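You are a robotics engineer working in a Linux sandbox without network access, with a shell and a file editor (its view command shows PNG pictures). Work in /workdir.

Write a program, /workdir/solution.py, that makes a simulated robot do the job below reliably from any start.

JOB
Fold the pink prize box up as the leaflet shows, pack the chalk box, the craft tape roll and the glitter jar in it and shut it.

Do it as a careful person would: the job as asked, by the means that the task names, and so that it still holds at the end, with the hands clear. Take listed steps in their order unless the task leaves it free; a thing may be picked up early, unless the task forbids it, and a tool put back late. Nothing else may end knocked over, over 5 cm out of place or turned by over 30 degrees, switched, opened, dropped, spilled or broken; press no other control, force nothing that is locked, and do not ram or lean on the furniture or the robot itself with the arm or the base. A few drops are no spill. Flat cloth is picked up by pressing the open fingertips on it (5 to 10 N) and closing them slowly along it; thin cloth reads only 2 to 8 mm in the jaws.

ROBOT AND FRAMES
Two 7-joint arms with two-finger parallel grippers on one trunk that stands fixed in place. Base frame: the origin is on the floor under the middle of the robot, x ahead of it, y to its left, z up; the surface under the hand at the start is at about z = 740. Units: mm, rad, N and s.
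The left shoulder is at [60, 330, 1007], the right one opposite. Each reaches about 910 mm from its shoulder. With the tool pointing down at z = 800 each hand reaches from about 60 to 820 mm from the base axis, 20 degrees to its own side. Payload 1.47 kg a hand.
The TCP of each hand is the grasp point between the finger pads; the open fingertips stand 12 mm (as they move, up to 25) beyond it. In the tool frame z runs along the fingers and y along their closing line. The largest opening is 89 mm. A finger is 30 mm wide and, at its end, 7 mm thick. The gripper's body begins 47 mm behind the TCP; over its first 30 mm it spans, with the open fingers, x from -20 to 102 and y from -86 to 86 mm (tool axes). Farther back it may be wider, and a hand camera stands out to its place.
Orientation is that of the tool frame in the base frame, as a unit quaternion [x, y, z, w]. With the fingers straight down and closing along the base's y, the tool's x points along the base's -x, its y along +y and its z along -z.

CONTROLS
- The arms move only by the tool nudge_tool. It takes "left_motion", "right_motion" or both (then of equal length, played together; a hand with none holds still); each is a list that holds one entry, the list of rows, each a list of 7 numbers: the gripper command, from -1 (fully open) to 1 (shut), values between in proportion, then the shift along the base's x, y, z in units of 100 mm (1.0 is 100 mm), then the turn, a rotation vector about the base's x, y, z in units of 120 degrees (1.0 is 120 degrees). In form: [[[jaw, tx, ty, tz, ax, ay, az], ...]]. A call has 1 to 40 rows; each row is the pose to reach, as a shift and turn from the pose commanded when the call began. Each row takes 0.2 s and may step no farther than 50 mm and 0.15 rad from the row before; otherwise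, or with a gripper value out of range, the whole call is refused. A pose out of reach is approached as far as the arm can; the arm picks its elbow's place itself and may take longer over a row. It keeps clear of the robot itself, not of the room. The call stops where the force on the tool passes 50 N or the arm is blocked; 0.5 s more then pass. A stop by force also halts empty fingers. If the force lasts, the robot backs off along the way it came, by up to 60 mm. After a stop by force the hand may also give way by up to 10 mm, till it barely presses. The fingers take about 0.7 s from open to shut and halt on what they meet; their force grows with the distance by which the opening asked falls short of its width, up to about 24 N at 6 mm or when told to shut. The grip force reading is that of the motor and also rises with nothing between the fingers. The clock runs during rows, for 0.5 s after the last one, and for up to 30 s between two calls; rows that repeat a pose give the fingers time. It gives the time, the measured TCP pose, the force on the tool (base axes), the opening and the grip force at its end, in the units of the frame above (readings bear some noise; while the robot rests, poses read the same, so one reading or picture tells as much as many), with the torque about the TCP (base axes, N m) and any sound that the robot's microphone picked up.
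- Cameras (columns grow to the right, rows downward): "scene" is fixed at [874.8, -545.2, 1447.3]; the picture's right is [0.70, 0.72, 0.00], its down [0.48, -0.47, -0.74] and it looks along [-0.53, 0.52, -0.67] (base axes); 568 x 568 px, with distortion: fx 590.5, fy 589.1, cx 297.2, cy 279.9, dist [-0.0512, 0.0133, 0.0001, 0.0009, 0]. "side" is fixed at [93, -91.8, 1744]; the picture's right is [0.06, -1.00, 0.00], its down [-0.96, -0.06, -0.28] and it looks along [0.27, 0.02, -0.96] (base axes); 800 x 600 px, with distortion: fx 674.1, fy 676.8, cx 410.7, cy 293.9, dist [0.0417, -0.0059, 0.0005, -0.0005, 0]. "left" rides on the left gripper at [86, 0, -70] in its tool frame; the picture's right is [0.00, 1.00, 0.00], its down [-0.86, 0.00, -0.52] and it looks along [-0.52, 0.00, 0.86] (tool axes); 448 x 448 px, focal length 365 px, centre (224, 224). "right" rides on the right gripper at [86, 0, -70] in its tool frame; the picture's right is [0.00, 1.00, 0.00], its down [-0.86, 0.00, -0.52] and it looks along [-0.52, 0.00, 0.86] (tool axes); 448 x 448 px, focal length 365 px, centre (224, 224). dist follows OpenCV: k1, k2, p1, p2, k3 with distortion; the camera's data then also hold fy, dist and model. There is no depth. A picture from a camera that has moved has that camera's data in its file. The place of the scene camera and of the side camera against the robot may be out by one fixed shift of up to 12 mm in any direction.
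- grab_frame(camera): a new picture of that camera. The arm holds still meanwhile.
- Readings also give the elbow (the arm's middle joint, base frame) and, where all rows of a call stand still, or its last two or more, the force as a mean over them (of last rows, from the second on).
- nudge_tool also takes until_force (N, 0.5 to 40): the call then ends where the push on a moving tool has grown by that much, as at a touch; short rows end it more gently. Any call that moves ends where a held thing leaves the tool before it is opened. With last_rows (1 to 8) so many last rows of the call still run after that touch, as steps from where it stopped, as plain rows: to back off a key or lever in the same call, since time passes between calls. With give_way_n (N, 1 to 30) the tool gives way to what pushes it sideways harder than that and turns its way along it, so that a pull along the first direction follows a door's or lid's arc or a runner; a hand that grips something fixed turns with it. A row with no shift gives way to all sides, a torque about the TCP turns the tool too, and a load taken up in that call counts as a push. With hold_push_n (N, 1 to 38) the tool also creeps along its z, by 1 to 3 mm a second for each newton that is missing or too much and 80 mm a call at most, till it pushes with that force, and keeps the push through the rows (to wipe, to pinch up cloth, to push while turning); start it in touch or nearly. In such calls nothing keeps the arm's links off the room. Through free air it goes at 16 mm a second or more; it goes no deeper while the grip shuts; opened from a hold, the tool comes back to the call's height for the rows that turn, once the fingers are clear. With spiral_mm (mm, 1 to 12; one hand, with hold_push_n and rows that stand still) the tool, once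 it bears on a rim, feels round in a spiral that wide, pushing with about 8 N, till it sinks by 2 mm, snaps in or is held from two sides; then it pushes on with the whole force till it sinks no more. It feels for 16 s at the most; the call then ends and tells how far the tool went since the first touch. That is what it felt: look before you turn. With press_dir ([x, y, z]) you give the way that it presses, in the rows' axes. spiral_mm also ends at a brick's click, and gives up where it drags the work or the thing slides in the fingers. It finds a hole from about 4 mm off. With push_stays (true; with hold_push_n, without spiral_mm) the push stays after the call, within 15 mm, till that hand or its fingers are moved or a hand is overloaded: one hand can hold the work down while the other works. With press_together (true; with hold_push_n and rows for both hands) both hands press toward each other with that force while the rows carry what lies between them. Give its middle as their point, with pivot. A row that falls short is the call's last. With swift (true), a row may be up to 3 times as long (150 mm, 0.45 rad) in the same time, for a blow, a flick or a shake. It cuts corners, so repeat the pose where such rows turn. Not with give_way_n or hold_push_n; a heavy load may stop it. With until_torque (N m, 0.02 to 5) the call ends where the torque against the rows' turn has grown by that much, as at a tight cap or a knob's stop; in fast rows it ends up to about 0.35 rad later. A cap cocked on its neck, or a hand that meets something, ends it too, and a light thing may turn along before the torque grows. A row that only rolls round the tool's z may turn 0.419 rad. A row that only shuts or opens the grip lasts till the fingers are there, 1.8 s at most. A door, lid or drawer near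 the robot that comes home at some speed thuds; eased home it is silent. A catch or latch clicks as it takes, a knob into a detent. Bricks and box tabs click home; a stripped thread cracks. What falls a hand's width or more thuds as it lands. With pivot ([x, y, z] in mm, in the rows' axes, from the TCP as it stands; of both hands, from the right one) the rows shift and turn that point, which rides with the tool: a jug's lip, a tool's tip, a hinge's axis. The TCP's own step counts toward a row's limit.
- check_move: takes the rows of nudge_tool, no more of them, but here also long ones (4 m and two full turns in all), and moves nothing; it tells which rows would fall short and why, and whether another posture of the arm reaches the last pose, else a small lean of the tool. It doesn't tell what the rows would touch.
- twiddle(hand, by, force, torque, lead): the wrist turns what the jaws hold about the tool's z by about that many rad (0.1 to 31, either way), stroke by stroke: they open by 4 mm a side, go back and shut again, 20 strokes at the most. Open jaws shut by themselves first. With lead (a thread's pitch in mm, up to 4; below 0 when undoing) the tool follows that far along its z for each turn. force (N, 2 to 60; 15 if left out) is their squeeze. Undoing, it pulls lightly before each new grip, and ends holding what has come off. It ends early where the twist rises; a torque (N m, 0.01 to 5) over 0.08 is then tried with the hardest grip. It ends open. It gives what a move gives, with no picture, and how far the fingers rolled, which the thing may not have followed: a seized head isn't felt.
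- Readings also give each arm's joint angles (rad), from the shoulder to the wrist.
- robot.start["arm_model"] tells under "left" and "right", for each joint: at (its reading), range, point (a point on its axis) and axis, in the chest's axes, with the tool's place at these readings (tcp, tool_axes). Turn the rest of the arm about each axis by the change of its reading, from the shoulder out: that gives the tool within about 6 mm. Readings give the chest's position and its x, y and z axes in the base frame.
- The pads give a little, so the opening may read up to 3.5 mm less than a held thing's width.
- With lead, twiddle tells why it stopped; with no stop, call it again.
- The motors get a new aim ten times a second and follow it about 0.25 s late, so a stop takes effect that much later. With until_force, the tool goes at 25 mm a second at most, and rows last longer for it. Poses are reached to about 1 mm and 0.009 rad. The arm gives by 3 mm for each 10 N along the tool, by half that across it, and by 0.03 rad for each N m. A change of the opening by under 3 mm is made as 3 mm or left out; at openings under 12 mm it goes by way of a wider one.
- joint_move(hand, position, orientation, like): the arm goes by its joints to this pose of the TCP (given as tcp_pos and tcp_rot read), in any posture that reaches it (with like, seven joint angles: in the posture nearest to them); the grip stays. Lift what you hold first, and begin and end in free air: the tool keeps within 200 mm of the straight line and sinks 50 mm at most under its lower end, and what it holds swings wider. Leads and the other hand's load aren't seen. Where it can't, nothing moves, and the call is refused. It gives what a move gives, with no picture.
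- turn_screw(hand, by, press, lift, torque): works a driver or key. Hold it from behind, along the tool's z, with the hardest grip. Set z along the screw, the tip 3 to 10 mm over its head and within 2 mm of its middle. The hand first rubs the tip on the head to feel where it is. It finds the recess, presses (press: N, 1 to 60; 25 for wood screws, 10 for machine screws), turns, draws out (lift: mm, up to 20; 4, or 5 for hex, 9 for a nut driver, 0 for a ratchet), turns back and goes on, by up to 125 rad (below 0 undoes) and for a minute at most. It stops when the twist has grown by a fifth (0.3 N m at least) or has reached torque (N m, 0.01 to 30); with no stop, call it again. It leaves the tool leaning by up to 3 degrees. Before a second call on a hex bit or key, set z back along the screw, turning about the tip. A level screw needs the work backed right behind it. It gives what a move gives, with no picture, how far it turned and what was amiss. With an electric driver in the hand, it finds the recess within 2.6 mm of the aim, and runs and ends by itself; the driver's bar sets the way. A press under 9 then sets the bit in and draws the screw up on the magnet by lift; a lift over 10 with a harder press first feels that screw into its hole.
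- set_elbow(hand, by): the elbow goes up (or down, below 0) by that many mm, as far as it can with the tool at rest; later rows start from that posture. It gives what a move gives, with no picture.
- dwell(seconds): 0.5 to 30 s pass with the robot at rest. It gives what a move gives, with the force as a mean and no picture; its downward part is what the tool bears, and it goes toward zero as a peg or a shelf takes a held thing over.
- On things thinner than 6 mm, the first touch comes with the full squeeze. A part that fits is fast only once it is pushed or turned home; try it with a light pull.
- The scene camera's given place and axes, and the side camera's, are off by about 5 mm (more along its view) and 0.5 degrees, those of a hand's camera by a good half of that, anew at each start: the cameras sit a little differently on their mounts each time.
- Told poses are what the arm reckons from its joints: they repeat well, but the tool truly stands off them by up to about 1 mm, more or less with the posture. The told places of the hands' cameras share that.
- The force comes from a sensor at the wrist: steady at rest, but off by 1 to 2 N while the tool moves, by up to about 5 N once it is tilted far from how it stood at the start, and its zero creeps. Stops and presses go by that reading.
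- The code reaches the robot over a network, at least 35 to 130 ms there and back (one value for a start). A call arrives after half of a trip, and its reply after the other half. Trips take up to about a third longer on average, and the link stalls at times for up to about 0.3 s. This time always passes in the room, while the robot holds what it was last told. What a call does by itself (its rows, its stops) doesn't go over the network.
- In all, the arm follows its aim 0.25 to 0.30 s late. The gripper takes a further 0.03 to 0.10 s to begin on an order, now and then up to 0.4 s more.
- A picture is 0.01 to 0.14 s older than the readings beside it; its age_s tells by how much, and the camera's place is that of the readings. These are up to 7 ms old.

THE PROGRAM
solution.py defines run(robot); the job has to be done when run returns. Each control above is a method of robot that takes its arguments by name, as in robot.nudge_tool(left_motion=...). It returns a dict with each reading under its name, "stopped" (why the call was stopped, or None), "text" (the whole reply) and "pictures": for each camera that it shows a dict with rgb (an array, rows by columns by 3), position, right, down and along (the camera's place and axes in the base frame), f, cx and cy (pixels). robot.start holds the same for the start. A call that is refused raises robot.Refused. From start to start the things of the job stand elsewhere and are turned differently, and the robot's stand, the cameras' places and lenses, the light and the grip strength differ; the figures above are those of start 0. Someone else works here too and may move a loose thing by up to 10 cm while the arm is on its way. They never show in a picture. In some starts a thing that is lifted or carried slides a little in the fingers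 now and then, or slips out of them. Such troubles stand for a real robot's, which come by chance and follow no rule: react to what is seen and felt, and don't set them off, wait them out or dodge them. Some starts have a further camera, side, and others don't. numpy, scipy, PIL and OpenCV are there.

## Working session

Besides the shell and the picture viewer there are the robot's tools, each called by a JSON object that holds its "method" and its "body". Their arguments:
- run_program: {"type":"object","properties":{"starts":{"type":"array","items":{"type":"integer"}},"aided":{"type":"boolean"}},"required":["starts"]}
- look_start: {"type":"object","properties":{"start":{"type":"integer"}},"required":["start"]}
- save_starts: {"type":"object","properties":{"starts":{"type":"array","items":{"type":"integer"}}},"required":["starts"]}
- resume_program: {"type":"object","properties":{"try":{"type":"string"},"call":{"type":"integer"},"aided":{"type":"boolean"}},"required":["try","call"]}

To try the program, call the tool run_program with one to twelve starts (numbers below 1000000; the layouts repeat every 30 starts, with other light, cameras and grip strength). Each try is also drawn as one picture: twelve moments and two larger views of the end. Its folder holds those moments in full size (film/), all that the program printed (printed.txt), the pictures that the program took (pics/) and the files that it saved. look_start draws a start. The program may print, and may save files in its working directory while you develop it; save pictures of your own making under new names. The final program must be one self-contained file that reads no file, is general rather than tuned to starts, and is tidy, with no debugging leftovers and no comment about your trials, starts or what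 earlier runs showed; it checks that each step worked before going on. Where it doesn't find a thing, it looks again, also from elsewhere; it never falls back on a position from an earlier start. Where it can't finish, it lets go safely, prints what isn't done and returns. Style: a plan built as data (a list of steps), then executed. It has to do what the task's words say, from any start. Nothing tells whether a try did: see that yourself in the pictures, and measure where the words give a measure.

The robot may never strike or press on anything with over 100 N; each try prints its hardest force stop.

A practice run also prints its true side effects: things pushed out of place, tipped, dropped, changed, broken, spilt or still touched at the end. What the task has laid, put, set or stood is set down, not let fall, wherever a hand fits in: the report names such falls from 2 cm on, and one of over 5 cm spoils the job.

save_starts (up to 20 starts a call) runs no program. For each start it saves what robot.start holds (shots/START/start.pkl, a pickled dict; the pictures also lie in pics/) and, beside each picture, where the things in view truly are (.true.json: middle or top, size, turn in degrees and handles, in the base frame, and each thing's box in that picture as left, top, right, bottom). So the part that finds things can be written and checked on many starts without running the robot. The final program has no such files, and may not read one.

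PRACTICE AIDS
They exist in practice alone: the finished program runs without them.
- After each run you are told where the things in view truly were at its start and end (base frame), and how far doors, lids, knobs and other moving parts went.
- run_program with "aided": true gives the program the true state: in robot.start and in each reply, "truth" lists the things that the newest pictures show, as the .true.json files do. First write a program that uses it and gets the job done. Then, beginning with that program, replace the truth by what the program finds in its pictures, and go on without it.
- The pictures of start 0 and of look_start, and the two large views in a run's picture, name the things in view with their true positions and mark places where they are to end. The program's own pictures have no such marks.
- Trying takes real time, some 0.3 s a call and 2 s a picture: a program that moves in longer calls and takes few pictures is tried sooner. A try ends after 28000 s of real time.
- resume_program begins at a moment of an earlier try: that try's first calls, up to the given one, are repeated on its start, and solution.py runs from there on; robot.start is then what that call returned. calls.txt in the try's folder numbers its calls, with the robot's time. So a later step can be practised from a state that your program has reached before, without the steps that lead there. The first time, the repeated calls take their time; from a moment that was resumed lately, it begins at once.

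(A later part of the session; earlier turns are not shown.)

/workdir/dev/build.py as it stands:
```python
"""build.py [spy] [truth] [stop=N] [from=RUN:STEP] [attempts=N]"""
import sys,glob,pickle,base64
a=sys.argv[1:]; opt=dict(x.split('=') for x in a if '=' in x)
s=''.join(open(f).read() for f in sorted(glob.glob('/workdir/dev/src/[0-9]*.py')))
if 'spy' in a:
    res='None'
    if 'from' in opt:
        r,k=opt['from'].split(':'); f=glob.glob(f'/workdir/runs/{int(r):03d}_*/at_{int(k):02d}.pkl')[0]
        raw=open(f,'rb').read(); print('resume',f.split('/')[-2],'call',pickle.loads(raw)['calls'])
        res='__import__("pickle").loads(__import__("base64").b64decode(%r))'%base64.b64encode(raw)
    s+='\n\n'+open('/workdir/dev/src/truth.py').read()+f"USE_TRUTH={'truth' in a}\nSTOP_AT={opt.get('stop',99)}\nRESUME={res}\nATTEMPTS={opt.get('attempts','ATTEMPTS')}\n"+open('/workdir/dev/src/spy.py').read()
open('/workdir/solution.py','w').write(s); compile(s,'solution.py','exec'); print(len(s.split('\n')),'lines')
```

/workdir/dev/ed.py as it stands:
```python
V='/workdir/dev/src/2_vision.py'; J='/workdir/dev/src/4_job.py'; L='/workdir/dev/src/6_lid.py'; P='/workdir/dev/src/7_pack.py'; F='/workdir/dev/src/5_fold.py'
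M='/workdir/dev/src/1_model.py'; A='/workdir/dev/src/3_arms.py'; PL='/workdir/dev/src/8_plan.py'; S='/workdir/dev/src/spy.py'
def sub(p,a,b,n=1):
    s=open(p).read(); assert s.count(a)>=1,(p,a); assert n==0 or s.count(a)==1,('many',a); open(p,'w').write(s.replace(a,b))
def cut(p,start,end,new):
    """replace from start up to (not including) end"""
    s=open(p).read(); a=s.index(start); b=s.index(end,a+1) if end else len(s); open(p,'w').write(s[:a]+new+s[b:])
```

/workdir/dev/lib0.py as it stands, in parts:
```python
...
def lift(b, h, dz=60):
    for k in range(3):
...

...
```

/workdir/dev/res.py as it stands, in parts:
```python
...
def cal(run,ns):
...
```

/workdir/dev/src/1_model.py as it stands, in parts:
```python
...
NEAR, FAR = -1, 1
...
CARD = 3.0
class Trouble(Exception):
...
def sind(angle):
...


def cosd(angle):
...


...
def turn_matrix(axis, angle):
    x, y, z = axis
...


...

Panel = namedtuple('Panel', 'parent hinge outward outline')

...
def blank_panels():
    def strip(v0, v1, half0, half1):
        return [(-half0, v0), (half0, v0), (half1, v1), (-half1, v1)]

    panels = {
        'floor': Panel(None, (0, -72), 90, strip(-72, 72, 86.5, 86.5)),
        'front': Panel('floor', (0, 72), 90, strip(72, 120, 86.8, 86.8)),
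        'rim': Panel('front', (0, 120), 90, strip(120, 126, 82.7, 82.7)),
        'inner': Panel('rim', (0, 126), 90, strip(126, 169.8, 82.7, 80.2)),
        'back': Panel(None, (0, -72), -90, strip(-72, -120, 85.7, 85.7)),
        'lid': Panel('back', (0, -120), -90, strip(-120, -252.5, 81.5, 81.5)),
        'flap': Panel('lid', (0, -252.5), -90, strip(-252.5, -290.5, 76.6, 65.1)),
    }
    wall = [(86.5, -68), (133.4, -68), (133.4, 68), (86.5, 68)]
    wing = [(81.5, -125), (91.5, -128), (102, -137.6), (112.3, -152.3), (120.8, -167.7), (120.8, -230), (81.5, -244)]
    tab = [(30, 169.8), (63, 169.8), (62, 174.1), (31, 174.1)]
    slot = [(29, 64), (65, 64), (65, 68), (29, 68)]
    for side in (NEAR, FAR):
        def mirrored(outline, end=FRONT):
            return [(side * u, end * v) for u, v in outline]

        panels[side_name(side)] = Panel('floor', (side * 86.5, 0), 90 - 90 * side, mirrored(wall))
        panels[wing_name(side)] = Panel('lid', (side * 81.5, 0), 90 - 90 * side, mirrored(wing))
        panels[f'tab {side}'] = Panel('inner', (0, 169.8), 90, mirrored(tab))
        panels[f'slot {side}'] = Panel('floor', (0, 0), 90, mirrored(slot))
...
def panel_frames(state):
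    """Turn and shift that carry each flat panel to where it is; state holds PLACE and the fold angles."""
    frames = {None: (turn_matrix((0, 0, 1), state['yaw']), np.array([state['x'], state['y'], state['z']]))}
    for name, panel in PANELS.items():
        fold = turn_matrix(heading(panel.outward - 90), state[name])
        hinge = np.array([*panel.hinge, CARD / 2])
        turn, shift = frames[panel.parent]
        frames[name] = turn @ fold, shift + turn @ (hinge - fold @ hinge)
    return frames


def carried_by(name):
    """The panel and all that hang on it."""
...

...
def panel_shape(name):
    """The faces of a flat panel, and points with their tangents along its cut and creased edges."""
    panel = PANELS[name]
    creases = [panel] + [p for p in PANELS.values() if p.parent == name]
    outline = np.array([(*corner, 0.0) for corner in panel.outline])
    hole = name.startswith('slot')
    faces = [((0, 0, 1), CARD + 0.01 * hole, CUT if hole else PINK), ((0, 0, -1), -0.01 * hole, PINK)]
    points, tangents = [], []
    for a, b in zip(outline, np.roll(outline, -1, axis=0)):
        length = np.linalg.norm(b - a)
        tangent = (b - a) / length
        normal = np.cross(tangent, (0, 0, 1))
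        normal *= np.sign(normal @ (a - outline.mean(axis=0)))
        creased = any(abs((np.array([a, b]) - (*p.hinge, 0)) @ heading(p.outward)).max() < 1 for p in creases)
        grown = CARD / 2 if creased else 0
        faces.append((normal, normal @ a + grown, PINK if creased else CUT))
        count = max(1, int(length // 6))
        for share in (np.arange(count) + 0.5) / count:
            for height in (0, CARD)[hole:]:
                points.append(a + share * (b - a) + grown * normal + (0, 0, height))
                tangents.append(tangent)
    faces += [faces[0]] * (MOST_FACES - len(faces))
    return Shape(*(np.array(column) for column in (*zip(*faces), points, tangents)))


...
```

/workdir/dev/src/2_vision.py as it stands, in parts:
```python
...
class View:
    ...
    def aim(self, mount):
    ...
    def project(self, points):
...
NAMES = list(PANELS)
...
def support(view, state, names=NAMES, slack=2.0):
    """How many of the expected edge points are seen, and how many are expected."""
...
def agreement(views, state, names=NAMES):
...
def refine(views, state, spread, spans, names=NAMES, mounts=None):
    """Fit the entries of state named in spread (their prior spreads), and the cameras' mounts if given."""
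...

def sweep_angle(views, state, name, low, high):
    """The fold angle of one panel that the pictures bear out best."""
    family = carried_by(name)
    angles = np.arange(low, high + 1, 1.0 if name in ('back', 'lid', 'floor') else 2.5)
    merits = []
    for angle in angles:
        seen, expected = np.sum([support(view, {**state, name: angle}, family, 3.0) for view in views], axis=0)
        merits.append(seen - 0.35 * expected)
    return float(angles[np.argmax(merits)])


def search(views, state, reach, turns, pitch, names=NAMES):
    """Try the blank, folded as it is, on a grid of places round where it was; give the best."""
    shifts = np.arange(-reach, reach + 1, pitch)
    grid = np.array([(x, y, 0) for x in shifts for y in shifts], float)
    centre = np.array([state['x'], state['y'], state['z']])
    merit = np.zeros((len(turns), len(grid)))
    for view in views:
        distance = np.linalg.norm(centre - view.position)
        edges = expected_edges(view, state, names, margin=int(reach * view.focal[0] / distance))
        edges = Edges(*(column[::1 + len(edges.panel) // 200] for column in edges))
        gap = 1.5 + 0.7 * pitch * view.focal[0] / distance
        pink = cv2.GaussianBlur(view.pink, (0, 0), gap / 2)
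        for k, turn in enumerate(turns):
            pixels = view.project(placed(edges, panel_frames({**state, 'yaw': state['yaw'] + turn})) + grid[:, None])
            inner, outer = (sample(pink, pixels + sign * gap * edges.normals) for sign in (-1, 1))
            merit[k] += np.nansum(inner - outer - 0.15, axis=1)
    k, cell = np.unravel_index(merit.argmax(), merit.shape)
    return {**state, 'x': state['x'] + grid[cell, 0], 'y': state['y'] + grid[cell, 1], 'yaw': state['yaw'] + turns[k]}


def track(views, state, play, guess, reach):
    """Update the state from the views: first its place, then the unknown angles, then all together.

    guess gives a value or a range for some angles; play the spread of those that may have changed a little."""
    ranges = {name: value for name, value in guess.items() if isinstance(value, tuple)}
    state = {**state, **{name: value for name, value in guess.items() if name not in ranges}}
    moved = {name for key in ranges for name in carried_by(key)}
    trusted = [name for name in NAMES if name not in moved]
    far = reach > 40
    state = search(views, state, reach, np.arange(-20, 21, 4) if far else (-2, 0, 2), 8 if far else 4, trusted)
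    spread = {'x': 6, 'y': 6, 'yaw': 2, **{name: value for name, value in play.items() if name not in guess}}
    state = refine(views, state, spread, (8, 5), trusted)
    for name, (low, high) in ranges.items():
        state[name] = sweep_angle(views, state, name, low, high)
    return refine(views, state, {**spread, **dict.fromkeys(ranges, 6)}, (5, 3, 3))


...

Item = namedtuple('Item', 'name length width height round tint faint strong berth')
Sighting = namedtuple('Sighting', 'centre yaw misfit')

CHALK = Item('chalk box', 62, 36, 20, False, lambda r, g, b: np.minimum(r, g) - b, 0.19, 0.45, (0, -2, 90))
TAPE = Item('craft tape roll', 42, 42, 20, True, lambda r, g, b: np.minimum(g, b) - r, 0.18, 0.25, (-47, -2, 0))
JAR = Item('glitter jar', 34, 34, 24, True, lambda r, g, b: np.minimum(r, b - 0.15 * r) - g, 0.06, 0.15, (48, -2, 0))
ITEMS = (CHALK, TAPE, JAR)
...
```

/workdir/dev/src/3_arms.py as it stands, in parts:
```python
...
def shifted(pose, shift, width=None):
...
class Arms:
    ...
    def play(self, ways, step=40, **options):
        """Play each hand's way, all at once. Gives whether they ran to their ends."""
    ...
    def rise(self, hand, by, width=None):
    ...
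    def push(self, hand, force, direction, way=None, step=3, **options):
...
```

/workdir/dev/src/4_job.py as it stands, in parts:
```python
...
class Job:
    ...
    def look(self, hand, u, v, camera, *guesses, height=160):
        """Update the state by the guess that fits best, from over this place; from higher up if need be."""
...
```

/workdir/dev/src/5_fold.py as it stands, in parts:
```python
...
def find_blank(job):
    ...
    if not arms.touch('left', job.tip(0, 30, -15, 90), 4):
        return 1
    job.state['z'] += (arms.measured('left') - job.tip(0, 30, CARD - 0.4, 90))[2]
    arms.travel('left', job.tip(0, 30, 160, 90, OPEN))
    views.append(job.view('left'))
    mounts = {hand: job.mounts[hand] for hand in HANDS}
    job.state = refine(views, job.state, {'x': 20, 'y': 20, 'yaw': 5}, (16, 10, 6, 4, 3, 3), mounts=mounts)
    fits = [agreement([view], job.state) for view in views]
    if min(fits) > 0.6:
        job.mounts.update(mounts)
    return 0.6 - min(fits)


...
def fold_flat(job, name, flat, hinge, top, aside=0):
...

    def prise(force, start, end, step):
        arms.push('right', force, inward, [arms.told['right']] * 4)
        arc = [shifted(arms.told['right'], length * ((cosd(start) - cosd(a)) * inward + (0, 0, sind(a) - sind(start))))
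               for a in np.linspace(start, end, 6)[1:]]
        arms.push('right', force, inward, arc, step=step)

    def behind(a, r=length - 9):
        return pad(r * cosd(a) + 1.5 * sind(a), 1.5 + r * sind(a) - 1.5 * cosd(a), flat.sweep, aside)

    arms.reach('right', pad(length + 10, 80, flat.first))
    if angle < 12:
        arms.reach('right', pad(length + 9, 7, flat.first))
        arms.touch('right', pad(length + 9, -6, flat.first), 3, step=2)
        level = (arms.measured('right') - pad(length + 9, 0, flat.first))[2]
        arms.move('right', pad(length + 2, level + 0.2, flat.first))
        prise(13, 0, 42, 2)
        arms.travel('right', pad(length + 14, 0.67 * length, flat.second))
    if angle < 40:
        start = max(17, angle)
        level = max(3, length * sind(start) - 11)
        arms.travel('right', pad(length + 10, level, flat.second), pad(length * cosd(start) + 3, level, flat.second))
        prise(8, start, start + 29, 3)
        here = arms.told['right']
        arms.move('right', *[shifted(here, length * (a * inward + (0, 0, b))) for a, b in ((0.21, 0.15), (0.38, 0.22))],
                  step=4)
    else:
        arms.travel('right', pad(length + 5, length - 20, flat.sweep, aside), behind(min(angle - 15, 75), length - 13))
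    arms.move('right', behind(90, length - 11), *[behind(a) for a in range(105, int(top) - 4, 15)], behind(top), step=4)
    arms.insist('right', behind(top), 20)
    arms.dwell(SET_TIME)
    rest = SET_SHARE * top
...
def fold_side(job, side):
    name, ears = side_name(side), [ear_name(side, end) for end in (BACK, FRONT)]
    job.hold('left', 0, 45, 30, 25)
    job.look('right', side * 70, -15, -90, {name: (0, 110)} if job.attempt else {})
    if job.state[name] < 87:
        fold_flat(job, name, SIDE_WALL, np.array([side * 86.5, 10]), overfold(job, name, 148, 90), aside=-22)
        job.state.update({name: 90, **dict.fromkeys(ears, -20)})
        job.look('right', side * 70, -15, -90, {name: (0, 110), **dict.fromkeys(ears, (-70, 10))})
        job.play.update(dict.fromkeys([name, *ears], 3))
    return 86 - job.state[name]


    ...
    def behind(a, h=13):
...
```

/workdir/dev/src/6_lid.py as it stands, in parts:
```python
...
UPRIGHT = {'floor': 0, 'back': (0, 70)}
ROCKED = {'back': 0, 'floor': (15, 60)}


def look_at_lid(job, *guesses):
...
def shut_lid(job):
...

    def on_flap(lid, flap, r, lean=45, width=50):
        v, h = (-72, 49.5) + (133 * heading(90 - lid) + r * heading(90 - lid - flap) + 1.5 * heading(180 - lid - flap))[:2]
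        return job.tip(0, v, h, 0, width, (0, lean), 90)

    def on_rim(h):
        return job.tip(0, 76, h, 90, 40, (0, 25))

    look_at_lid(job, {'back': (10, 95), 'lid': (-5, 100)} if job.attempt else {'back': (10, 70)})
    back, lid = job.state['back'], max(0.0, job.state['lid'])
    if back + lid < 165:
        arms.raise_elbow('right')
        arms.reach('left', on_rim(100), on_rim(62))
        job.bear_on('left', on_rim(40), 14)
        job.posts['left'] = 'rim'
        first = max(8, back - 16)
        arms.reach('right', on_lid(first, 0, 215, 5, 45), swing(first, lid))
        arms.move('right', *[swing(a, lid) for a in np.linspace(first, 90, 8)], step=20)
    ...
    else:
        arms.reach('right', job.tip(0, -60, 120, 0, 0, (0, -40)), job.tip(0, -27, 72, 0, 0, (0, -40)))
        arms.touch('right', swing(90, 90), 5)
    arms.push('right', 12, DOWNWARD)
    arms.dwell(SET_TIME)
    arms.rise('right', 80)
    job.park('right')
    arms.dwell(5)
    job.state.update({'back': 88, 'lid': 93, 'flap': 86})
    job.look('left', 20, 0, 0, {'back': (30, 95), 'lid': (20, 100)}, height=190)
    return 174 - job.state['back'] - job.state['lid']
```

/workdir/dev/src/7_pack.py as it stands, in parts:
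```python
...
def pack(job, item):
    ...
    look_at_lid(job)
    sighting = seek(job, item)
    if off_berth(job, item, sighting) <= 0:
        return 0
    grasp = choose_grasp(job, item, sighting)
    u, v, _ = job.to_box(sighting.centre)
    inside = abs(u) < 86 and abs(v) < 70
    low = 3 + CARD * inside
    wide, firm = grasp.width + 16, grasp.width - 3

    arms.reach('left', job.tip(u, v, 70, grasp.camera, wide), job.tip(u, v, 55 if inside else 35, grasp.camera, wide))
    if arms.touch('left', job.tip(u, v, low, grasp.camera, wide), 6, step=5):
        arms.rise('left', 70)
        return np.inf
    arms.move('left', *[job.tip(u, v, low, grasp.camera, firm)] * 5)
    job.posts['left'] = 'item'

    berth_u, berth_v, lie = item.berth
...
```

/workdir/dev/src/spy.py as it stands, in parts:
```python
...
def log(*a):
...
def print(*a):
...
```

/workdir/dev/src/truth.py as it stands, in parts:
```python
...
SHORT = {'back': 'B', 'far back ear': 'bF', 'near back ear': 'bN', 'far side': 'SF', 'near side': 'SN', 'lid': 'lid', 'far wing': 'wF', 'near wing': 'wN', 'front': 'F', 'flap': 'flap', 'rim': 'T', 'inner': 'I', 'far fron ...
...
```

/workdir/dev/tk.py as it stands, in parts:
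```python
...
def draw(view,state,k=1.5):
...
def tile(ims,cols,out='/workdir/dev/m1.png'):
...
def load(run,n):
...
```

```bash
cd /workdir/dev && python3 - <<'E'
from ed import *
sub(M,"slot = [(29, 64), (65, 64), (65, 68), (29, 68)]","slot = [(29.1, 62.7), (64.9, 62.7), (64.9, 66.8), (29.1, 66.8)]")
cut(V,"def sweep_angle(","def search(",'''def credit(views, state, names, slack=2.0):
    """Edge points that are seen count for a state, those that are missing against it."""
    seen, expected = np.sum([support(view, state, names, slack) for view in views], axis=0)
    return seen - 0.35 * expected


def sweep_angle(views, state, name, low, high):
    """The fold angle of one panel that the pictures bear out best."""
    angles = np.arange(low, high + 1, 1.5 if name in ('back', 'lid', 'floor') else 2.5)
    return float(max(angles, key=lambda angle: credit(views, {**state, name: angle}, carried_by(name), 3.0)))


''')
cut(V,"    far = reach > 40","    for name, (low, high) in ranges",'''    spread = {'x': 3, 'y': 3, 'yaw': 1, **{name: value for name, value in play.items() if name not in guess}}
    far = reach > 40
    elsewhere = search(views, state, reach, np.arange(-20, 21, 4) if far else (-2, 0, 2), 8 if far else 4, trusted)
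    state, elsewhere = (refine(views, start, spread, (8, 5, 3), trusted) for start in (state, elsewhere))
    if credit(views, elsewhere, trusted) > 1.1 * max(0, credit(views, state, trusted)) + 6:
        state = elsewhere
''')
sub(V,"dict.fromkeys(ranges, 6)}, (5, 3, 3))","dict.fromkeys(ranges, 6)}, (4, 3, 3))")
E
cat > ev.py <<'E'
from tk import *
import res
rng=np.random.default_rng(0)
_,_,mounts,_=res.cal(31,(27,28,30,31,33,34,36,37,41))
for run,lo,hi in ((31,42,999),(32,171,999),(33,200,309),(35,0,999)):
  for f in sorted(glob.glob(f'/workdir/runs/{run:03d}_*/v_*.pkl')):
    n=int(f.split('_')[-2]); d=load(run,n)
    if not lo<=n<=hi: continue
    g=d['ranges']; v=d['view']; v.aim(mounts[v.camera]); T=d['true']
    if run==35 and g is None: continue
    gs=g if isinstance(g,tuple) else (g or {},); gs=gs or ({},)
    st=dict(d['state']); st.update(x=T['x']+rng.normal()*2,y=T['y']+rng.normal()*2,yaw=T['yaw']+rng.normal()*.5)
    t=time.time(); ss=[track([v],st,d['play'],g,24) for g in gs]; fit=[agreement([v],s) for s in ss]; s=ss[np.argmax(fit)]
    print(run,n,v.camera[0],'err %.1f %.1f %.1f'%tuple(s[k]-T[k] for k in('x','y','yaw')),'a',np.round(fit,2),'%.1fs'%(time.time()-t),*[f'{SHORT[k]}={s[k]:.0f}/{T[k]:.0f}' for k in SHORT if isinstance(gs[np.argmax(fit)].get(k),tuple) or abs(s[k]-T[k])>2.5])
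E
python3 ev.py
```

```text
31 46 r err -1.3 0.1 -0.0 a [0.9] 0.3s
31 63 r err -1.1 0.0 0.1 a [0.91] 0.6s bN=-8/0 SN=7/0 fN=-3/0
31 65 r err -1.4 0.4 0.0 a [0.94] 0.5s SN=-1/0
31 85 r err -0.9 0.1 -0.1 a [0.93] 0.6s bN=-12/-12 SN=88/87 fN=10/-12
31 87 r err -1.5 0.3 0.0 a [0.98] 0.7s bN=-13/-12 SN=88/87 fN=-12/-12
31 89 r err 0.1 0.6 0.0 a [0.95] 0.3s
31 108 r err 0.5 0.9 0.1 a [0.97] 0.7s bF=-13/-13 SF=88/87 fF=-12/-13
31 115 r err -0.2 1.0 0.1 a [0.98] 0.4s bF=-12/-13
31 124 r err -0.9 1.4 0.2 a [0.96] 0.5s bF=88/87
31 126 r err -1.2 1.5 0.1 a [0.97] 0.5s bN=-12/-12
31 135 r err -1.3 0.6 0.0 a [0.98] 0.4s bN=89/88
31 142 r err -0.1 1.6 -0.1 a [0.98] 0.4s fF=-12/-13
31 151 r err -1.4 1.7 -0.0 a [0.91] 0.5s fF=89/88
31 158 l err -0.5 -0.2 0.0 a [0.97] 0.6s fN=-12/-12
31 167 l err -0.8 -0.0 0.3 a [0.96] 0.4s fN=90/89
32 171 l err -0.1 -0.1 0.2 a [0.93] 0.3s
32 188 l err 0.2 -0.5 -0.0 a [0.74] 0.5s SF=90/87 F=52/50
32 204 l err -0.3 -0.3 0.0 a [0.71] 0.5s F=54/50 T=94/52 I=88/40 fN=92/89
32 206 l err -0.3 -0.9 0.0 a [0.89] 1.0s F=52/50 T=52/52 I=38/40
32 220 l err -0.3 -0.4 0.1 a [0.87] 0.5s F=40/15 T=93/54 I=87/41
32 222 l err -0.4 -0.9 -0.0 a [0.91] 1.0s F=19/15 T=55/54 I=36/41
33 201 l err -0.2 1.0 0.0 a [0.85] 0.5s F=92/90 T=85/78 I=95/101
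33 212 l err 3.2 2.6 0.3 a [0.] 0.1s T=93/87 I=87/92
33 214 l err -0.0 -1.9 -0.0 a [0.68] 0.3s bN=90/88 T=93/87 I=87/92
33 221 l err 0.3 -1.4 -0.0 a [0.94] 0.3s bN=90/88
33 236 l err 0.9 21.6 0.2 a [0.83] 0.8s B=41/90
33 239 l err -0.4 0.2 0.1 a [0.67] 0.3s B=90/40
33 241 l err -0.0 -0.5 -0.0 a [0.58] 0.3s B=89/40
33 247 r err -0.4 -1.4 -0.1 a [0.92] 0.3s
33 266 r err 0.4 -1.1 -0.3 a [0.92] 0.4s wN=90/90
33 268 r err 0.4 -1.1 0.0 a [0.93] 0.3s
33 285 r err 0.2 -1.2 -0.1 a [0.93] 0.4s wF=92/91
33 287 r err -0.3 -0.8 0.0 a [0.93] 0.3s
33 306 r err -0.3 -0.3 0.0 a [0.95] 0.4s flap=61/59
35 311 l err 0.3 -0.3 -0.1 a [0.34 0.89] 1.7s rock=40/39
35 317 l err -0.5 -0.2 -0.0 a [0.93 0.03] 1.7s B=41/41
35 320 l err -0.4 0.1 -0.1 a [0.94] 0.4s
35 338 l err -0.9 0.5 0.1 a [0.84] 0.4s
35 356 l err -0.5 0.5 0.1 a [0.88] 0.4s
35 373 l err -0.4 -0.1 0.0 a [0.94] 0.8s B=41/41
35 395 l err -1.2 -2.4 0.0 a [0.87] 1.4s B=92/88 bF=87/90 lid=92/95
```

```bash
cd /workdir/dev && cat > a.py <<'E'
from tk import *
import res
_,_,mounts,_=res.cal(31,(27,28,30,31,33,34,36,37,41))
d=load(35,395); v=d['view']; v.aim(mounts['left']); T=d['true']; st=dict(d['state']); st.update(lid=57,flap=80)
ims=[]
for g in ({'back':88,'lid':(60,100)},{'back':(20,90),'lid':(20,90)}):
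    s=track([v],st,d['play'],g,24); print({k:round(s[k]-T[k],1) for k in('x','y','yaw','back','lid')},agreement([v],s)); ims.append(draw(v,s))
    if g['back']==88: print([(a,round(credit([v],{**s,'lid':a},NAMES))) for a in range(60,101,4)])
tile(ims,2)
E
python3 a.py
```

```text
{'x': np.float64(-1.2), 'y': np.float64(0.7), 'yaw': np.float64(0.1), 'back': 0.5, 'lid': np.float64(-2.0)} 0.6461423941081408
[(60, 56), (64, 54), (68, 54), (72, 57), (76, 54), (80, 54), (84, 54), (88, 55), (92, 70), (96, 71), (100, 65)]
{'x': np.float64(-1.2), 'y': np.float64(-2.4), 'yaw': np.float64(0.0), 'back': np.float64(4.1), 'lid': np.float64(-1.4)} 0.8713728014646568
```

View /workdir/dev/m1.png

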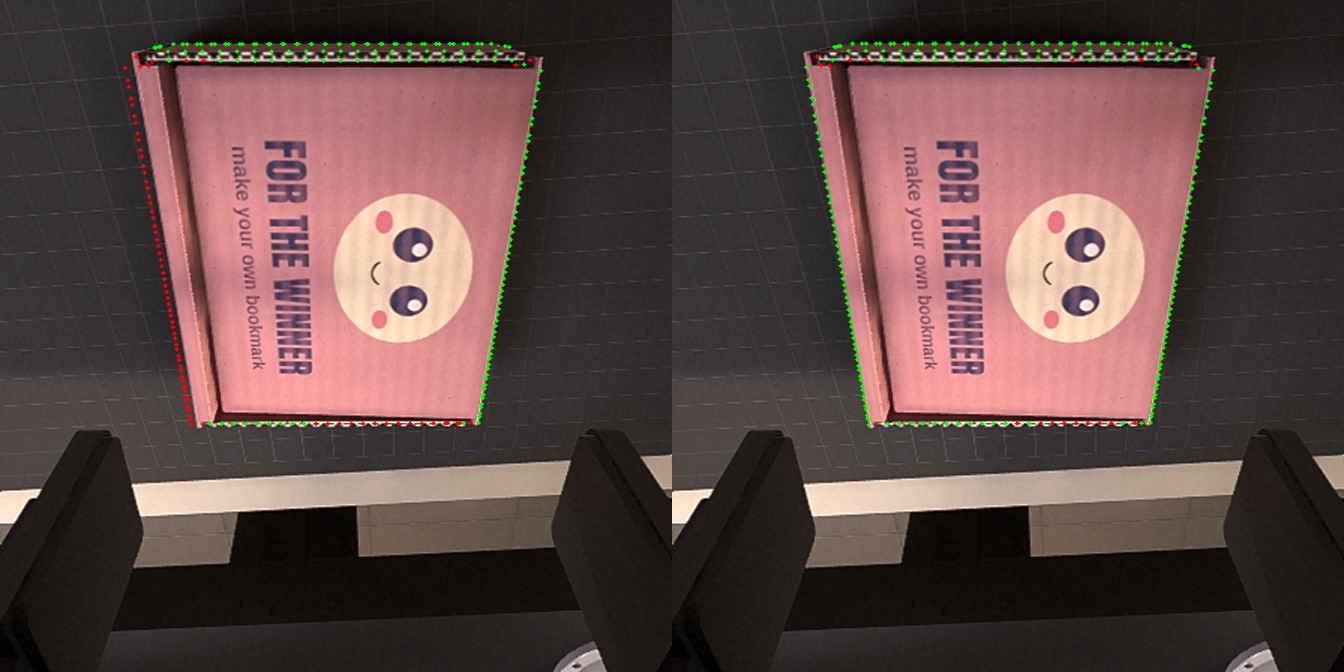

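```bash
cd /workdir/dev && python3 - <<'E'
from ed import *
sub(M,"grown = CARD / 2 if creased else 0","grown = 0.2 * CARD if creased else 0")
sub(L,'''    job.state.update({'back': 88, 'lid': 93, 'flap': 86})
    job.look('left', 20, 0, 0, {'back': (30, 95), 'lid': (20, 100)}, height=190)
''','''    job.state.update(back=88, lid=57, flap=80)
    job.look('left', 20, 0, 0, *SHUT_OR_NOT, height=190)
''')
sub(L,'''    look_at_lid(job, {'back': (10, 95), 'lid': (-5, 100)} if job.attempt else {'back': (10, 70)})
''','''    look_at_lid(job, UPRIGHT, *(SHUT_OR_NOT if job.attempt else ()))
''')
sub(L,"ROCKED = {'back': 0, 'floor': (15, 60)}\n","ROCKED = {'back': 0, 'floor': (15, 60)}\nSHUT_OR_NOT = ({'lid': (60, 100), 'back': (85, 90)}, {'back': (20, 90), 'lid': (0, 90)})\n")
sub(F,"    if min(fits) > 0.6:\n        job.mounts.update(mounts)\n    return 0.6 - min(fits)","    miss = max(0.5 - min(fits), 0.7 - np.mean(fits))\n    if miss <= 0:\n        job.mounts.update(mounts)\n    return miss")
cut(F,"    def prise(force","    def behind(a, r=length - 9)",'''    def prise(force, start, end, step):
        """Press the pad on the edge and lift. Gives whether the pad stayed on it."""
        arms.push('right', force, inward, [arms.told['right']] * 4)
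        for low, high in ((start, (start + end) / 2), ((start + end) / 2, end)):
            arc = [shifted(arms.told['right'], length * ((cosd(low) - cosd(a)) * inward + (0, 0, sind(a) - sind(low))))
                   for a in np.linspace(low, high, 4)[1:]]
            arms.push('right', force, inward, arc, step=step)
            if (arms.told['right'] - arc[-1])[:3] @ inward > 14:
                arms.rise('right', 60)
                return False
        return True

''')
sub(F,"        prise(13, 0, 42, 2)\n","        if not prise(min(21, 15 + 2 * job.attempt), 0, 42, 2):\n            return\n")
sub(F,"        prise(8, start, start + 29, 3)\n","        if not prise(8 + job.attempt, start, start + 29, 3):\n            return\n")
sub(F,'''    job.look('right', side * 70, -15, -90, {name: (0, 110)} if job.attempt else {})
''','''    if job.attempt or side == NEAR:
        job.look('right', side * 70, -15, -90, {name: (0, 110)} if job.attempt else {})
''')
sub(F,'''        job.state.update({name: 90, **dict.fromkeys(ears, -20)})
        job.look('right', side * 70, -15, -90, {name: (0, 110), **dict.fromkeys(ears, (-70, 10))})
        job.play.update(dict.fromkeys([name, *ears], 3))
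''','''        job.look('right', side * 70, -15, -90, {name: (0, 60)}, {name: (60, 110), **dict.fromkeys(ears, -12)})
        job.play.update(dict.fromkeys([name, *ears], 3))
''')
sub(V,"'name length width height round tint faint strong berth'","'name length width height round squeeze tint faint strong berth'")
sub(V,"False, lambda","False, 3, lambda"); sub(V,"42, 42, 20, True,","42, 42, 20, True, 4.5,"); sub(V,"34, 34, 24, True,","34, 34, 24, True, 3,")
sub(P,"grasp.width - 3\n","grasp.width - item.squeeze\n")
E
python3 ev.py | awk '{print}' | sed -n '13,$p' | cut -c1-80; cd .. && python3 dev/build.py spy attempts=3
```

```text
31 151 r err -1.2 1.7 -0.1 a [0.9] 0.5s fF=89/88
31 158 l err -0.6 -0.2 -0.0 a [0.98] 0.6s fN=-12/-12
31 167 l err -0.5 0.2 0.4 a [0.93] 0.4s fN=90/89
32 171 l err -0.2 0.1 0.2 a [0.89] 0.3s
32 188 l err 0.2 -0.7 0.1 a [0.87] 0.5s SF=90/87 F=51/50
32 204 l err -0.1 -0.4 0.0 a [0.71] 0.4s F=53/50 T=94/52 I=88/40
32 206 l err -0.2 -0.2 0.0 a [0.93] 1.0s F=53/50 T=51/52 I=39/40
32 220 l err -0.2 -0.4 0.1 a [0.85] 0.4s F=39/15 T=93/54 I=87/41
32 222 l err -0.4 -0.8 -0.0 a [0.93] 0.9s F=18/15 T=54/54 I=38/41
33 201 l err -0.0 1.0 0.0 a [0.81] 0.5s F=92/90 T=85/78 I=95/101
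33 212 l err 3.2 2.6 0.3 a [0.] 0.1s T=93/87 I=87/92
33 214 l err 0.1 -1.9 0.0 a [0.57] 0.3s bN=90/88 T=93/87 I=87/92
33 221 l err 0.4 -1.4 0.0 a [0.88] 0.3s bN=90/88
33 236 l err 1.2 21.4 0.1 a [0.88] 0.8s B=42/90
33 239 l err -0.6 0.2 0.1 a [0.62] 0.3s B=90/40
33 241 l err -0.1 -0.5 0.0 a [0.58] 0.3s B=89/40
33 247 r err -0.7 -1.3 -0.1 a [0.98] 0.2s
33 266 r err -0.4 -1.1 -0.1 a [0.96] 0.4s wN=91/90
33 268 r err 0.2 -1.0 0.0 a [0.98] 0.3s
33 285 r err -0.2 -1.1 0.0 a [0.97] 0.4s wF=92/91
33 287 r err -0.3 -0.8 0.0 a [0.95] 0.3s
33 306 r err -0.2 -0.3 -0.1 a [0.97] 0.4s flap=61/59
35 311 l err 0.3 -0.7 -0.1 a [0.34 0.95] 1.6s rock=39/39
35 317 l err -0.6 -0.5 -0.0 a [0.9  0.04] 1.7s B=41/41
35 320 l err -0.5 -0.1 -0.0 a [0.92] 0.4s
35 338 l err -0.9 0.5 0.1 a [0.82] 0.4s
35 356 l err -0.6 0.4 0.1 a [0.84] 0.4s
35 373 l err -0.5 -0.1 0.1 a [0.91] 0.8s B=42/41
35 395 l err -1.7 -2.1 0.0 a [0.73] 1.3s B=91/88 bF=86/90 lid=42/95
1518 lines
```

```bash
cd /workdir/dev && cat > a.py <<'E'
from tk import *
import res
_,_,mounts,_=res.cal(31,(27,28,30,31,33,34,36,37,41))
ims=[]
for run,n,gs in ((33,214,[{}]),(33,221,[{}]),(35,395,({'lid': (60, 100), 'back': (85, 90)}, {'back': (20, 90), 'lid': (0, 90)}))):
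    d=load(run,n); v=d['view']; v.aim(mounts['left']); T=d['true']; st=dict(d['state'])
    if n==395: st.update(lid=57,flap=80,back=88)
    for g in gs:
        s=track([v],st,d['play'],g,24); print({k:round(float(s[k]-T[k]),1) for k in('x','y','yaw','back','lid')},agreement([v],s),support(v,s)); ims.append(draw(v,s,1.4))
tile(ims,2)
E
python3 a.py
```

```text
{'x': 0.1, 'y': -1.9, 'yaw': 0.0, 'back': 0.0, 'lid': 1.2} 0.5669595937251017 (58.39683815368548, 103)
{'x': 0.4, 'y': -1.4, 'yaw': -0.0, 'back': -0.1, 'lid': 0.0} 0.8789569068831822 (56.25324204052366, 64)
{'x': -1.5, 'y': -2.1, 'yaw': -0.0, 'back': 3.5, 'lid': -3.8} 0.8139427238619957 (126.97506492247133, 156)
{'x': -1.7, 'y': -2.0, 'yaw': 0.0, 'back': 3.4, 'lid': -57.5} 0.7259502656933269 (137.9305504817321, 190)
```

View /workdir/dev/m1.png

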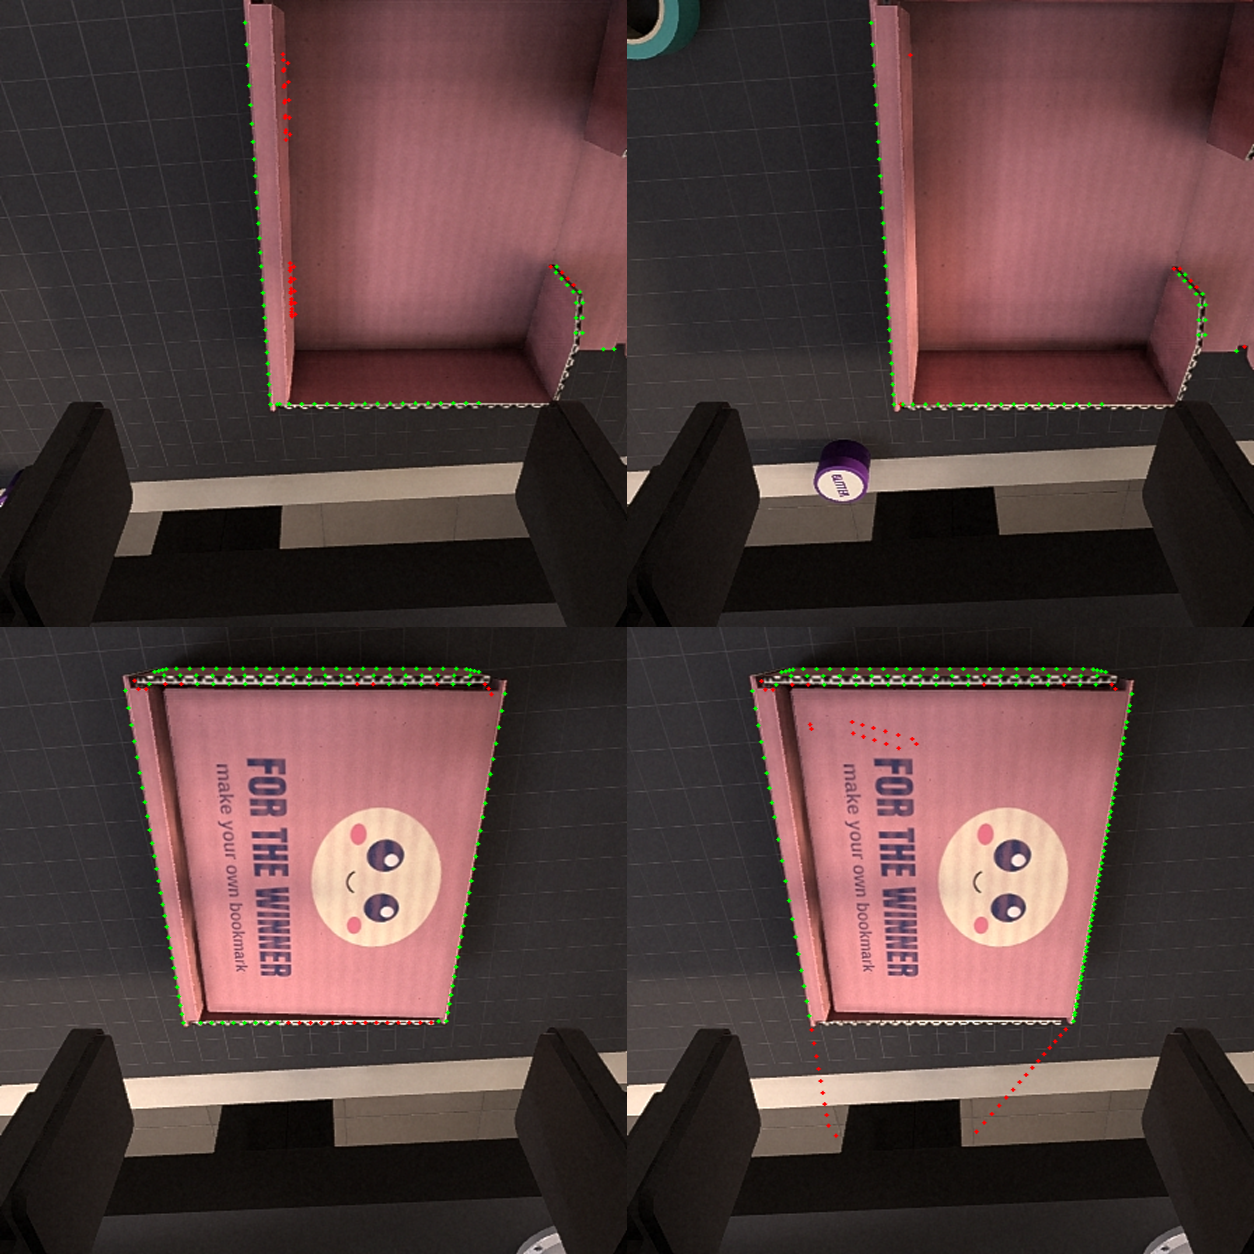

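```bash
cd /workdir/dev && cat > a.py <<'E'
from tk import *
import res
_,_,mounts,_=res.cal(31,(27,28,30,31,33,34,36,37,41))
ims=[]
for run,n,c in ((33,214,(-80,70,50)),(35,395,(80,70,50)),(35,395,(80,-72,50)),(35,317,(80,70,50))):
    d=load(run,n); v=d['view']; v.aim(mounts['left']); T=d['true']; R=turn_matrix((0,0,1),T['yaw']); o=np.array([T['x'],T['y'],747.7])
    k=8; p=v.project(R@c+o); x0,y0=np.clip((p-22).astype(int),0,448-44)
    im=cv2.resize(np.ascontiguousarray(v.rgb[y0:y0+44,x0:x0+44,::-1]),None,fx=k,fy=k,interpolation=cv2.INTER_CUBIC)
    s=np.sign(c[1]); b=0 if s>0 else 2
    for vv,hh,col in ((73.5+b,49.5,(0,255,0)),(72+b,51,(255,255,0)),(66,51,(0,255,255))):
        for u in range(-86,87,6):
            q=(v.project(R@(u,s*vv,hh)+o)-(x0,y0))*k; cv2.circle(im,tuple(q.astype(int)),2,col,-1)
    ims.append(im)
tile(ims,4)
E
python3 a.py
```

```text
(no output)
```

View /workdir/dev/m1.png

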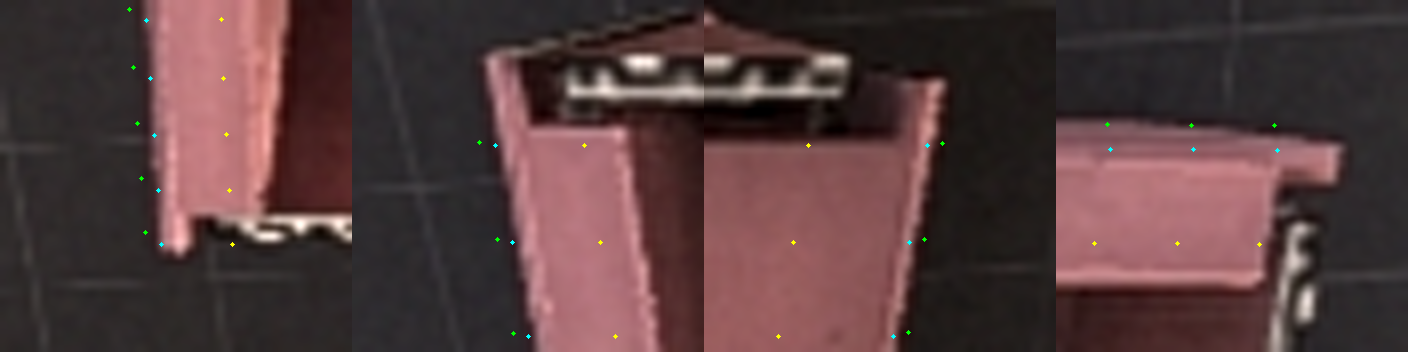

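```bash
cd /workdir/dev && python3 - <<'E'
from ed import *
sub(M,"Panel = namedtuple('Panel', 'parent hinge outward outline')","Panel = namedtuple('Panel', 'parent hinge outward outline level', defaults=[CARD / 2])")
sub(M,"Panel('floor', (0, 72), 90, strip(72, 120, 86.8, 86.8))","Panel('floor', (0, 71.2), 90, strip(72, 120, 86.8, 86.8), 0.7)")
sub(M,"Panel(None, (0, -72), -90, strip(-72, -120, 85.7, 85.7))","Panel(None, (0, -71.2), -90, strip(-72, -120, 85.7, 85.7), 0.7)")
sub(M,"hinge = np.array([*panel.hinge, CARD / 2])","hinge = np.array([*panel.hinge, panel.level])")
E
python3 ev.py | sed -n '16,$p' | cut -c1-80 | grep -v '^33 2[4-9]. r'
```

```text
32 171 l err -0.2 0.1 0.2 a [0.89] 0.3s
32 188 l err 0.2 -0.6 0.0 a [0.84] 0.5s SF=90/87 F=51/50
32 204 l err -0.1 -0.3 -0.0 a [0.69] 0.4s F=51/50 T=94/52 I=88/40
32 206 l err -0.0 0.5 0.1 a [0.93] 1.0s F=52/50 T=51/52 I=40/40
32 220 l err -0.2 -0.5 0.1 a [0.86] 0.4s F=37/15 T=93/54 I=87/41
32 222 l err -0.4 -0.7 -0.1 a [0.93] 1.0s F=17/15 T=54/54 I=39/41
33 201 l err -0.1 1.0 0.0 a [0.93] 0.5s F=91/90 T=85/78 I=95/101
33 212 l err 3.2 2.6 0.3 a [0.] 0.1s T=93/87 I=87/92
33 214 l err 0.1 -0.3 0.0 a [0.93] 0.3s T=93/87 I=87/92
33 221 l err 0.5 0.2 0.0 a [0.92] 0.3s
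33 236 l err 1.5 20.9 -0.1 a [0.95] 0.9s B=41/90
33 239 l err 0.4 3.8 -0.1 a [0.61] 0.3s B=89/40
33 241 l err -0.1 -0.4 0.1 a [0.51] 0.3s B=89/40
33 306 r err -0.2 -0.3 -0.1 a [0.97] 0.4s flap=61/59
35 311 l err -0.6 -1.0 0.0 a [0.24 0.84] 1.7s rock=39/39
35 317 l err -0.7 -0.5 0.0 a [0.93 0.04] 1.7s B=41/41
35 320 l err -0.6 -0.1 0.0 a [0.95] 0.4s
35 338 l err -0.8 -0.2 0.0 a [0.92] 0.4s
35 356 l err -0.6 -0.3 0.1 a [0.91] 0.4s
35 373 l err -0.5 -0.6 0.0 a [0.95] 0.8s B=41/41
35 395 l err -1.5 -0.5 0.0 a [0.76] 1.3s B=87/88 bF=87/90 lid=46/95
```

```bash
cd /workdir/dev && python3 - <<'E'
from ed import *
sub(M,"Panel(None, (0, -72), 90, strip(-72, 72, 86.5, 86.5))","Panel(None, (0, -71.2), 90, strip(-72, 72, 86.5, 86.5), 0.7)")
sub(L,"job.look('left', 20, 0, 0, *SHUT_OR_NOT, height=190)","job.look('left', 0, 70, 90, *SHUT_OR_NOT, height=170)")
E
cat > /workdir/dev/sm.py <<'E'
"""sm.py RUN... : short summary of spy logs"""
import sys,glob,re
for r in sys.argv[1:]:
    f=glob.glob(f'/workdir/runs/{int(r):03d}_*/log.txt')[0]; print('#####',f.split('/')[-2]); out=[]; errs=[]; lo=9
    for l in open(f):
        l=l.rstrip()
        if l.startswith('=='):
            m=re.match(r'== (\d+) .* try (\d) call (\d+) t=(\d+)',l); out.append(f'\n{m[1]}.{m[2]}@{m[3]}' if m[2]!='0' or m[1] in('0','7','11','15') else f'| {m[1]}@{m[3]}'); t=m[4]
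        elif l.startswith('   -> miss'): out.append('m'+l.split()[-1])
        elif l.startswith('   look#'):
            m=re.search(r'err\((.*?),(.*?),(.*?)\) a([\d.]+)(.*)',l)
            if m:
                e=[float(m[k]) for k in (1,2,3)]; a=float(m[4]); bad=[x for x in m[5].split() if abs(int(x.split('=')[1].split('/')[0])-int(x.split('/')[1]))>4 and x[0] not in 'TI']
                if max(abs(e[0]),abs(e[1]))>2.5 or abs(e[2])>0.9 or a<0.72 or bad: out.append('['+l.split()[0][4:]+f' {e[0]},{e[1]},{e[2]} a{a} '+' '.join(bad)+']')
            else:
                m=re.search(r' a([\d.]+)',l)
                if float(m[1])<0.72: out.append('['+l.strip()+']')
        elif l.startswith(('!!','END','   look failed','Trace')) or 'Error' in l: out.append('<'+l.strip()[:110]+'>')
        else:
            for k in ('leant','passed its limit','was blocked','out of reach','thud','crack'):
                if k in l and 'raise_elb' not in l: out.append('{'+l.split()[0]+' '+k+'}')
    print(' '.join(out).strip(),'t',t)
E
cd .. && python3 dev/build.py spy attempts=3
```

```text
1518 lines
```

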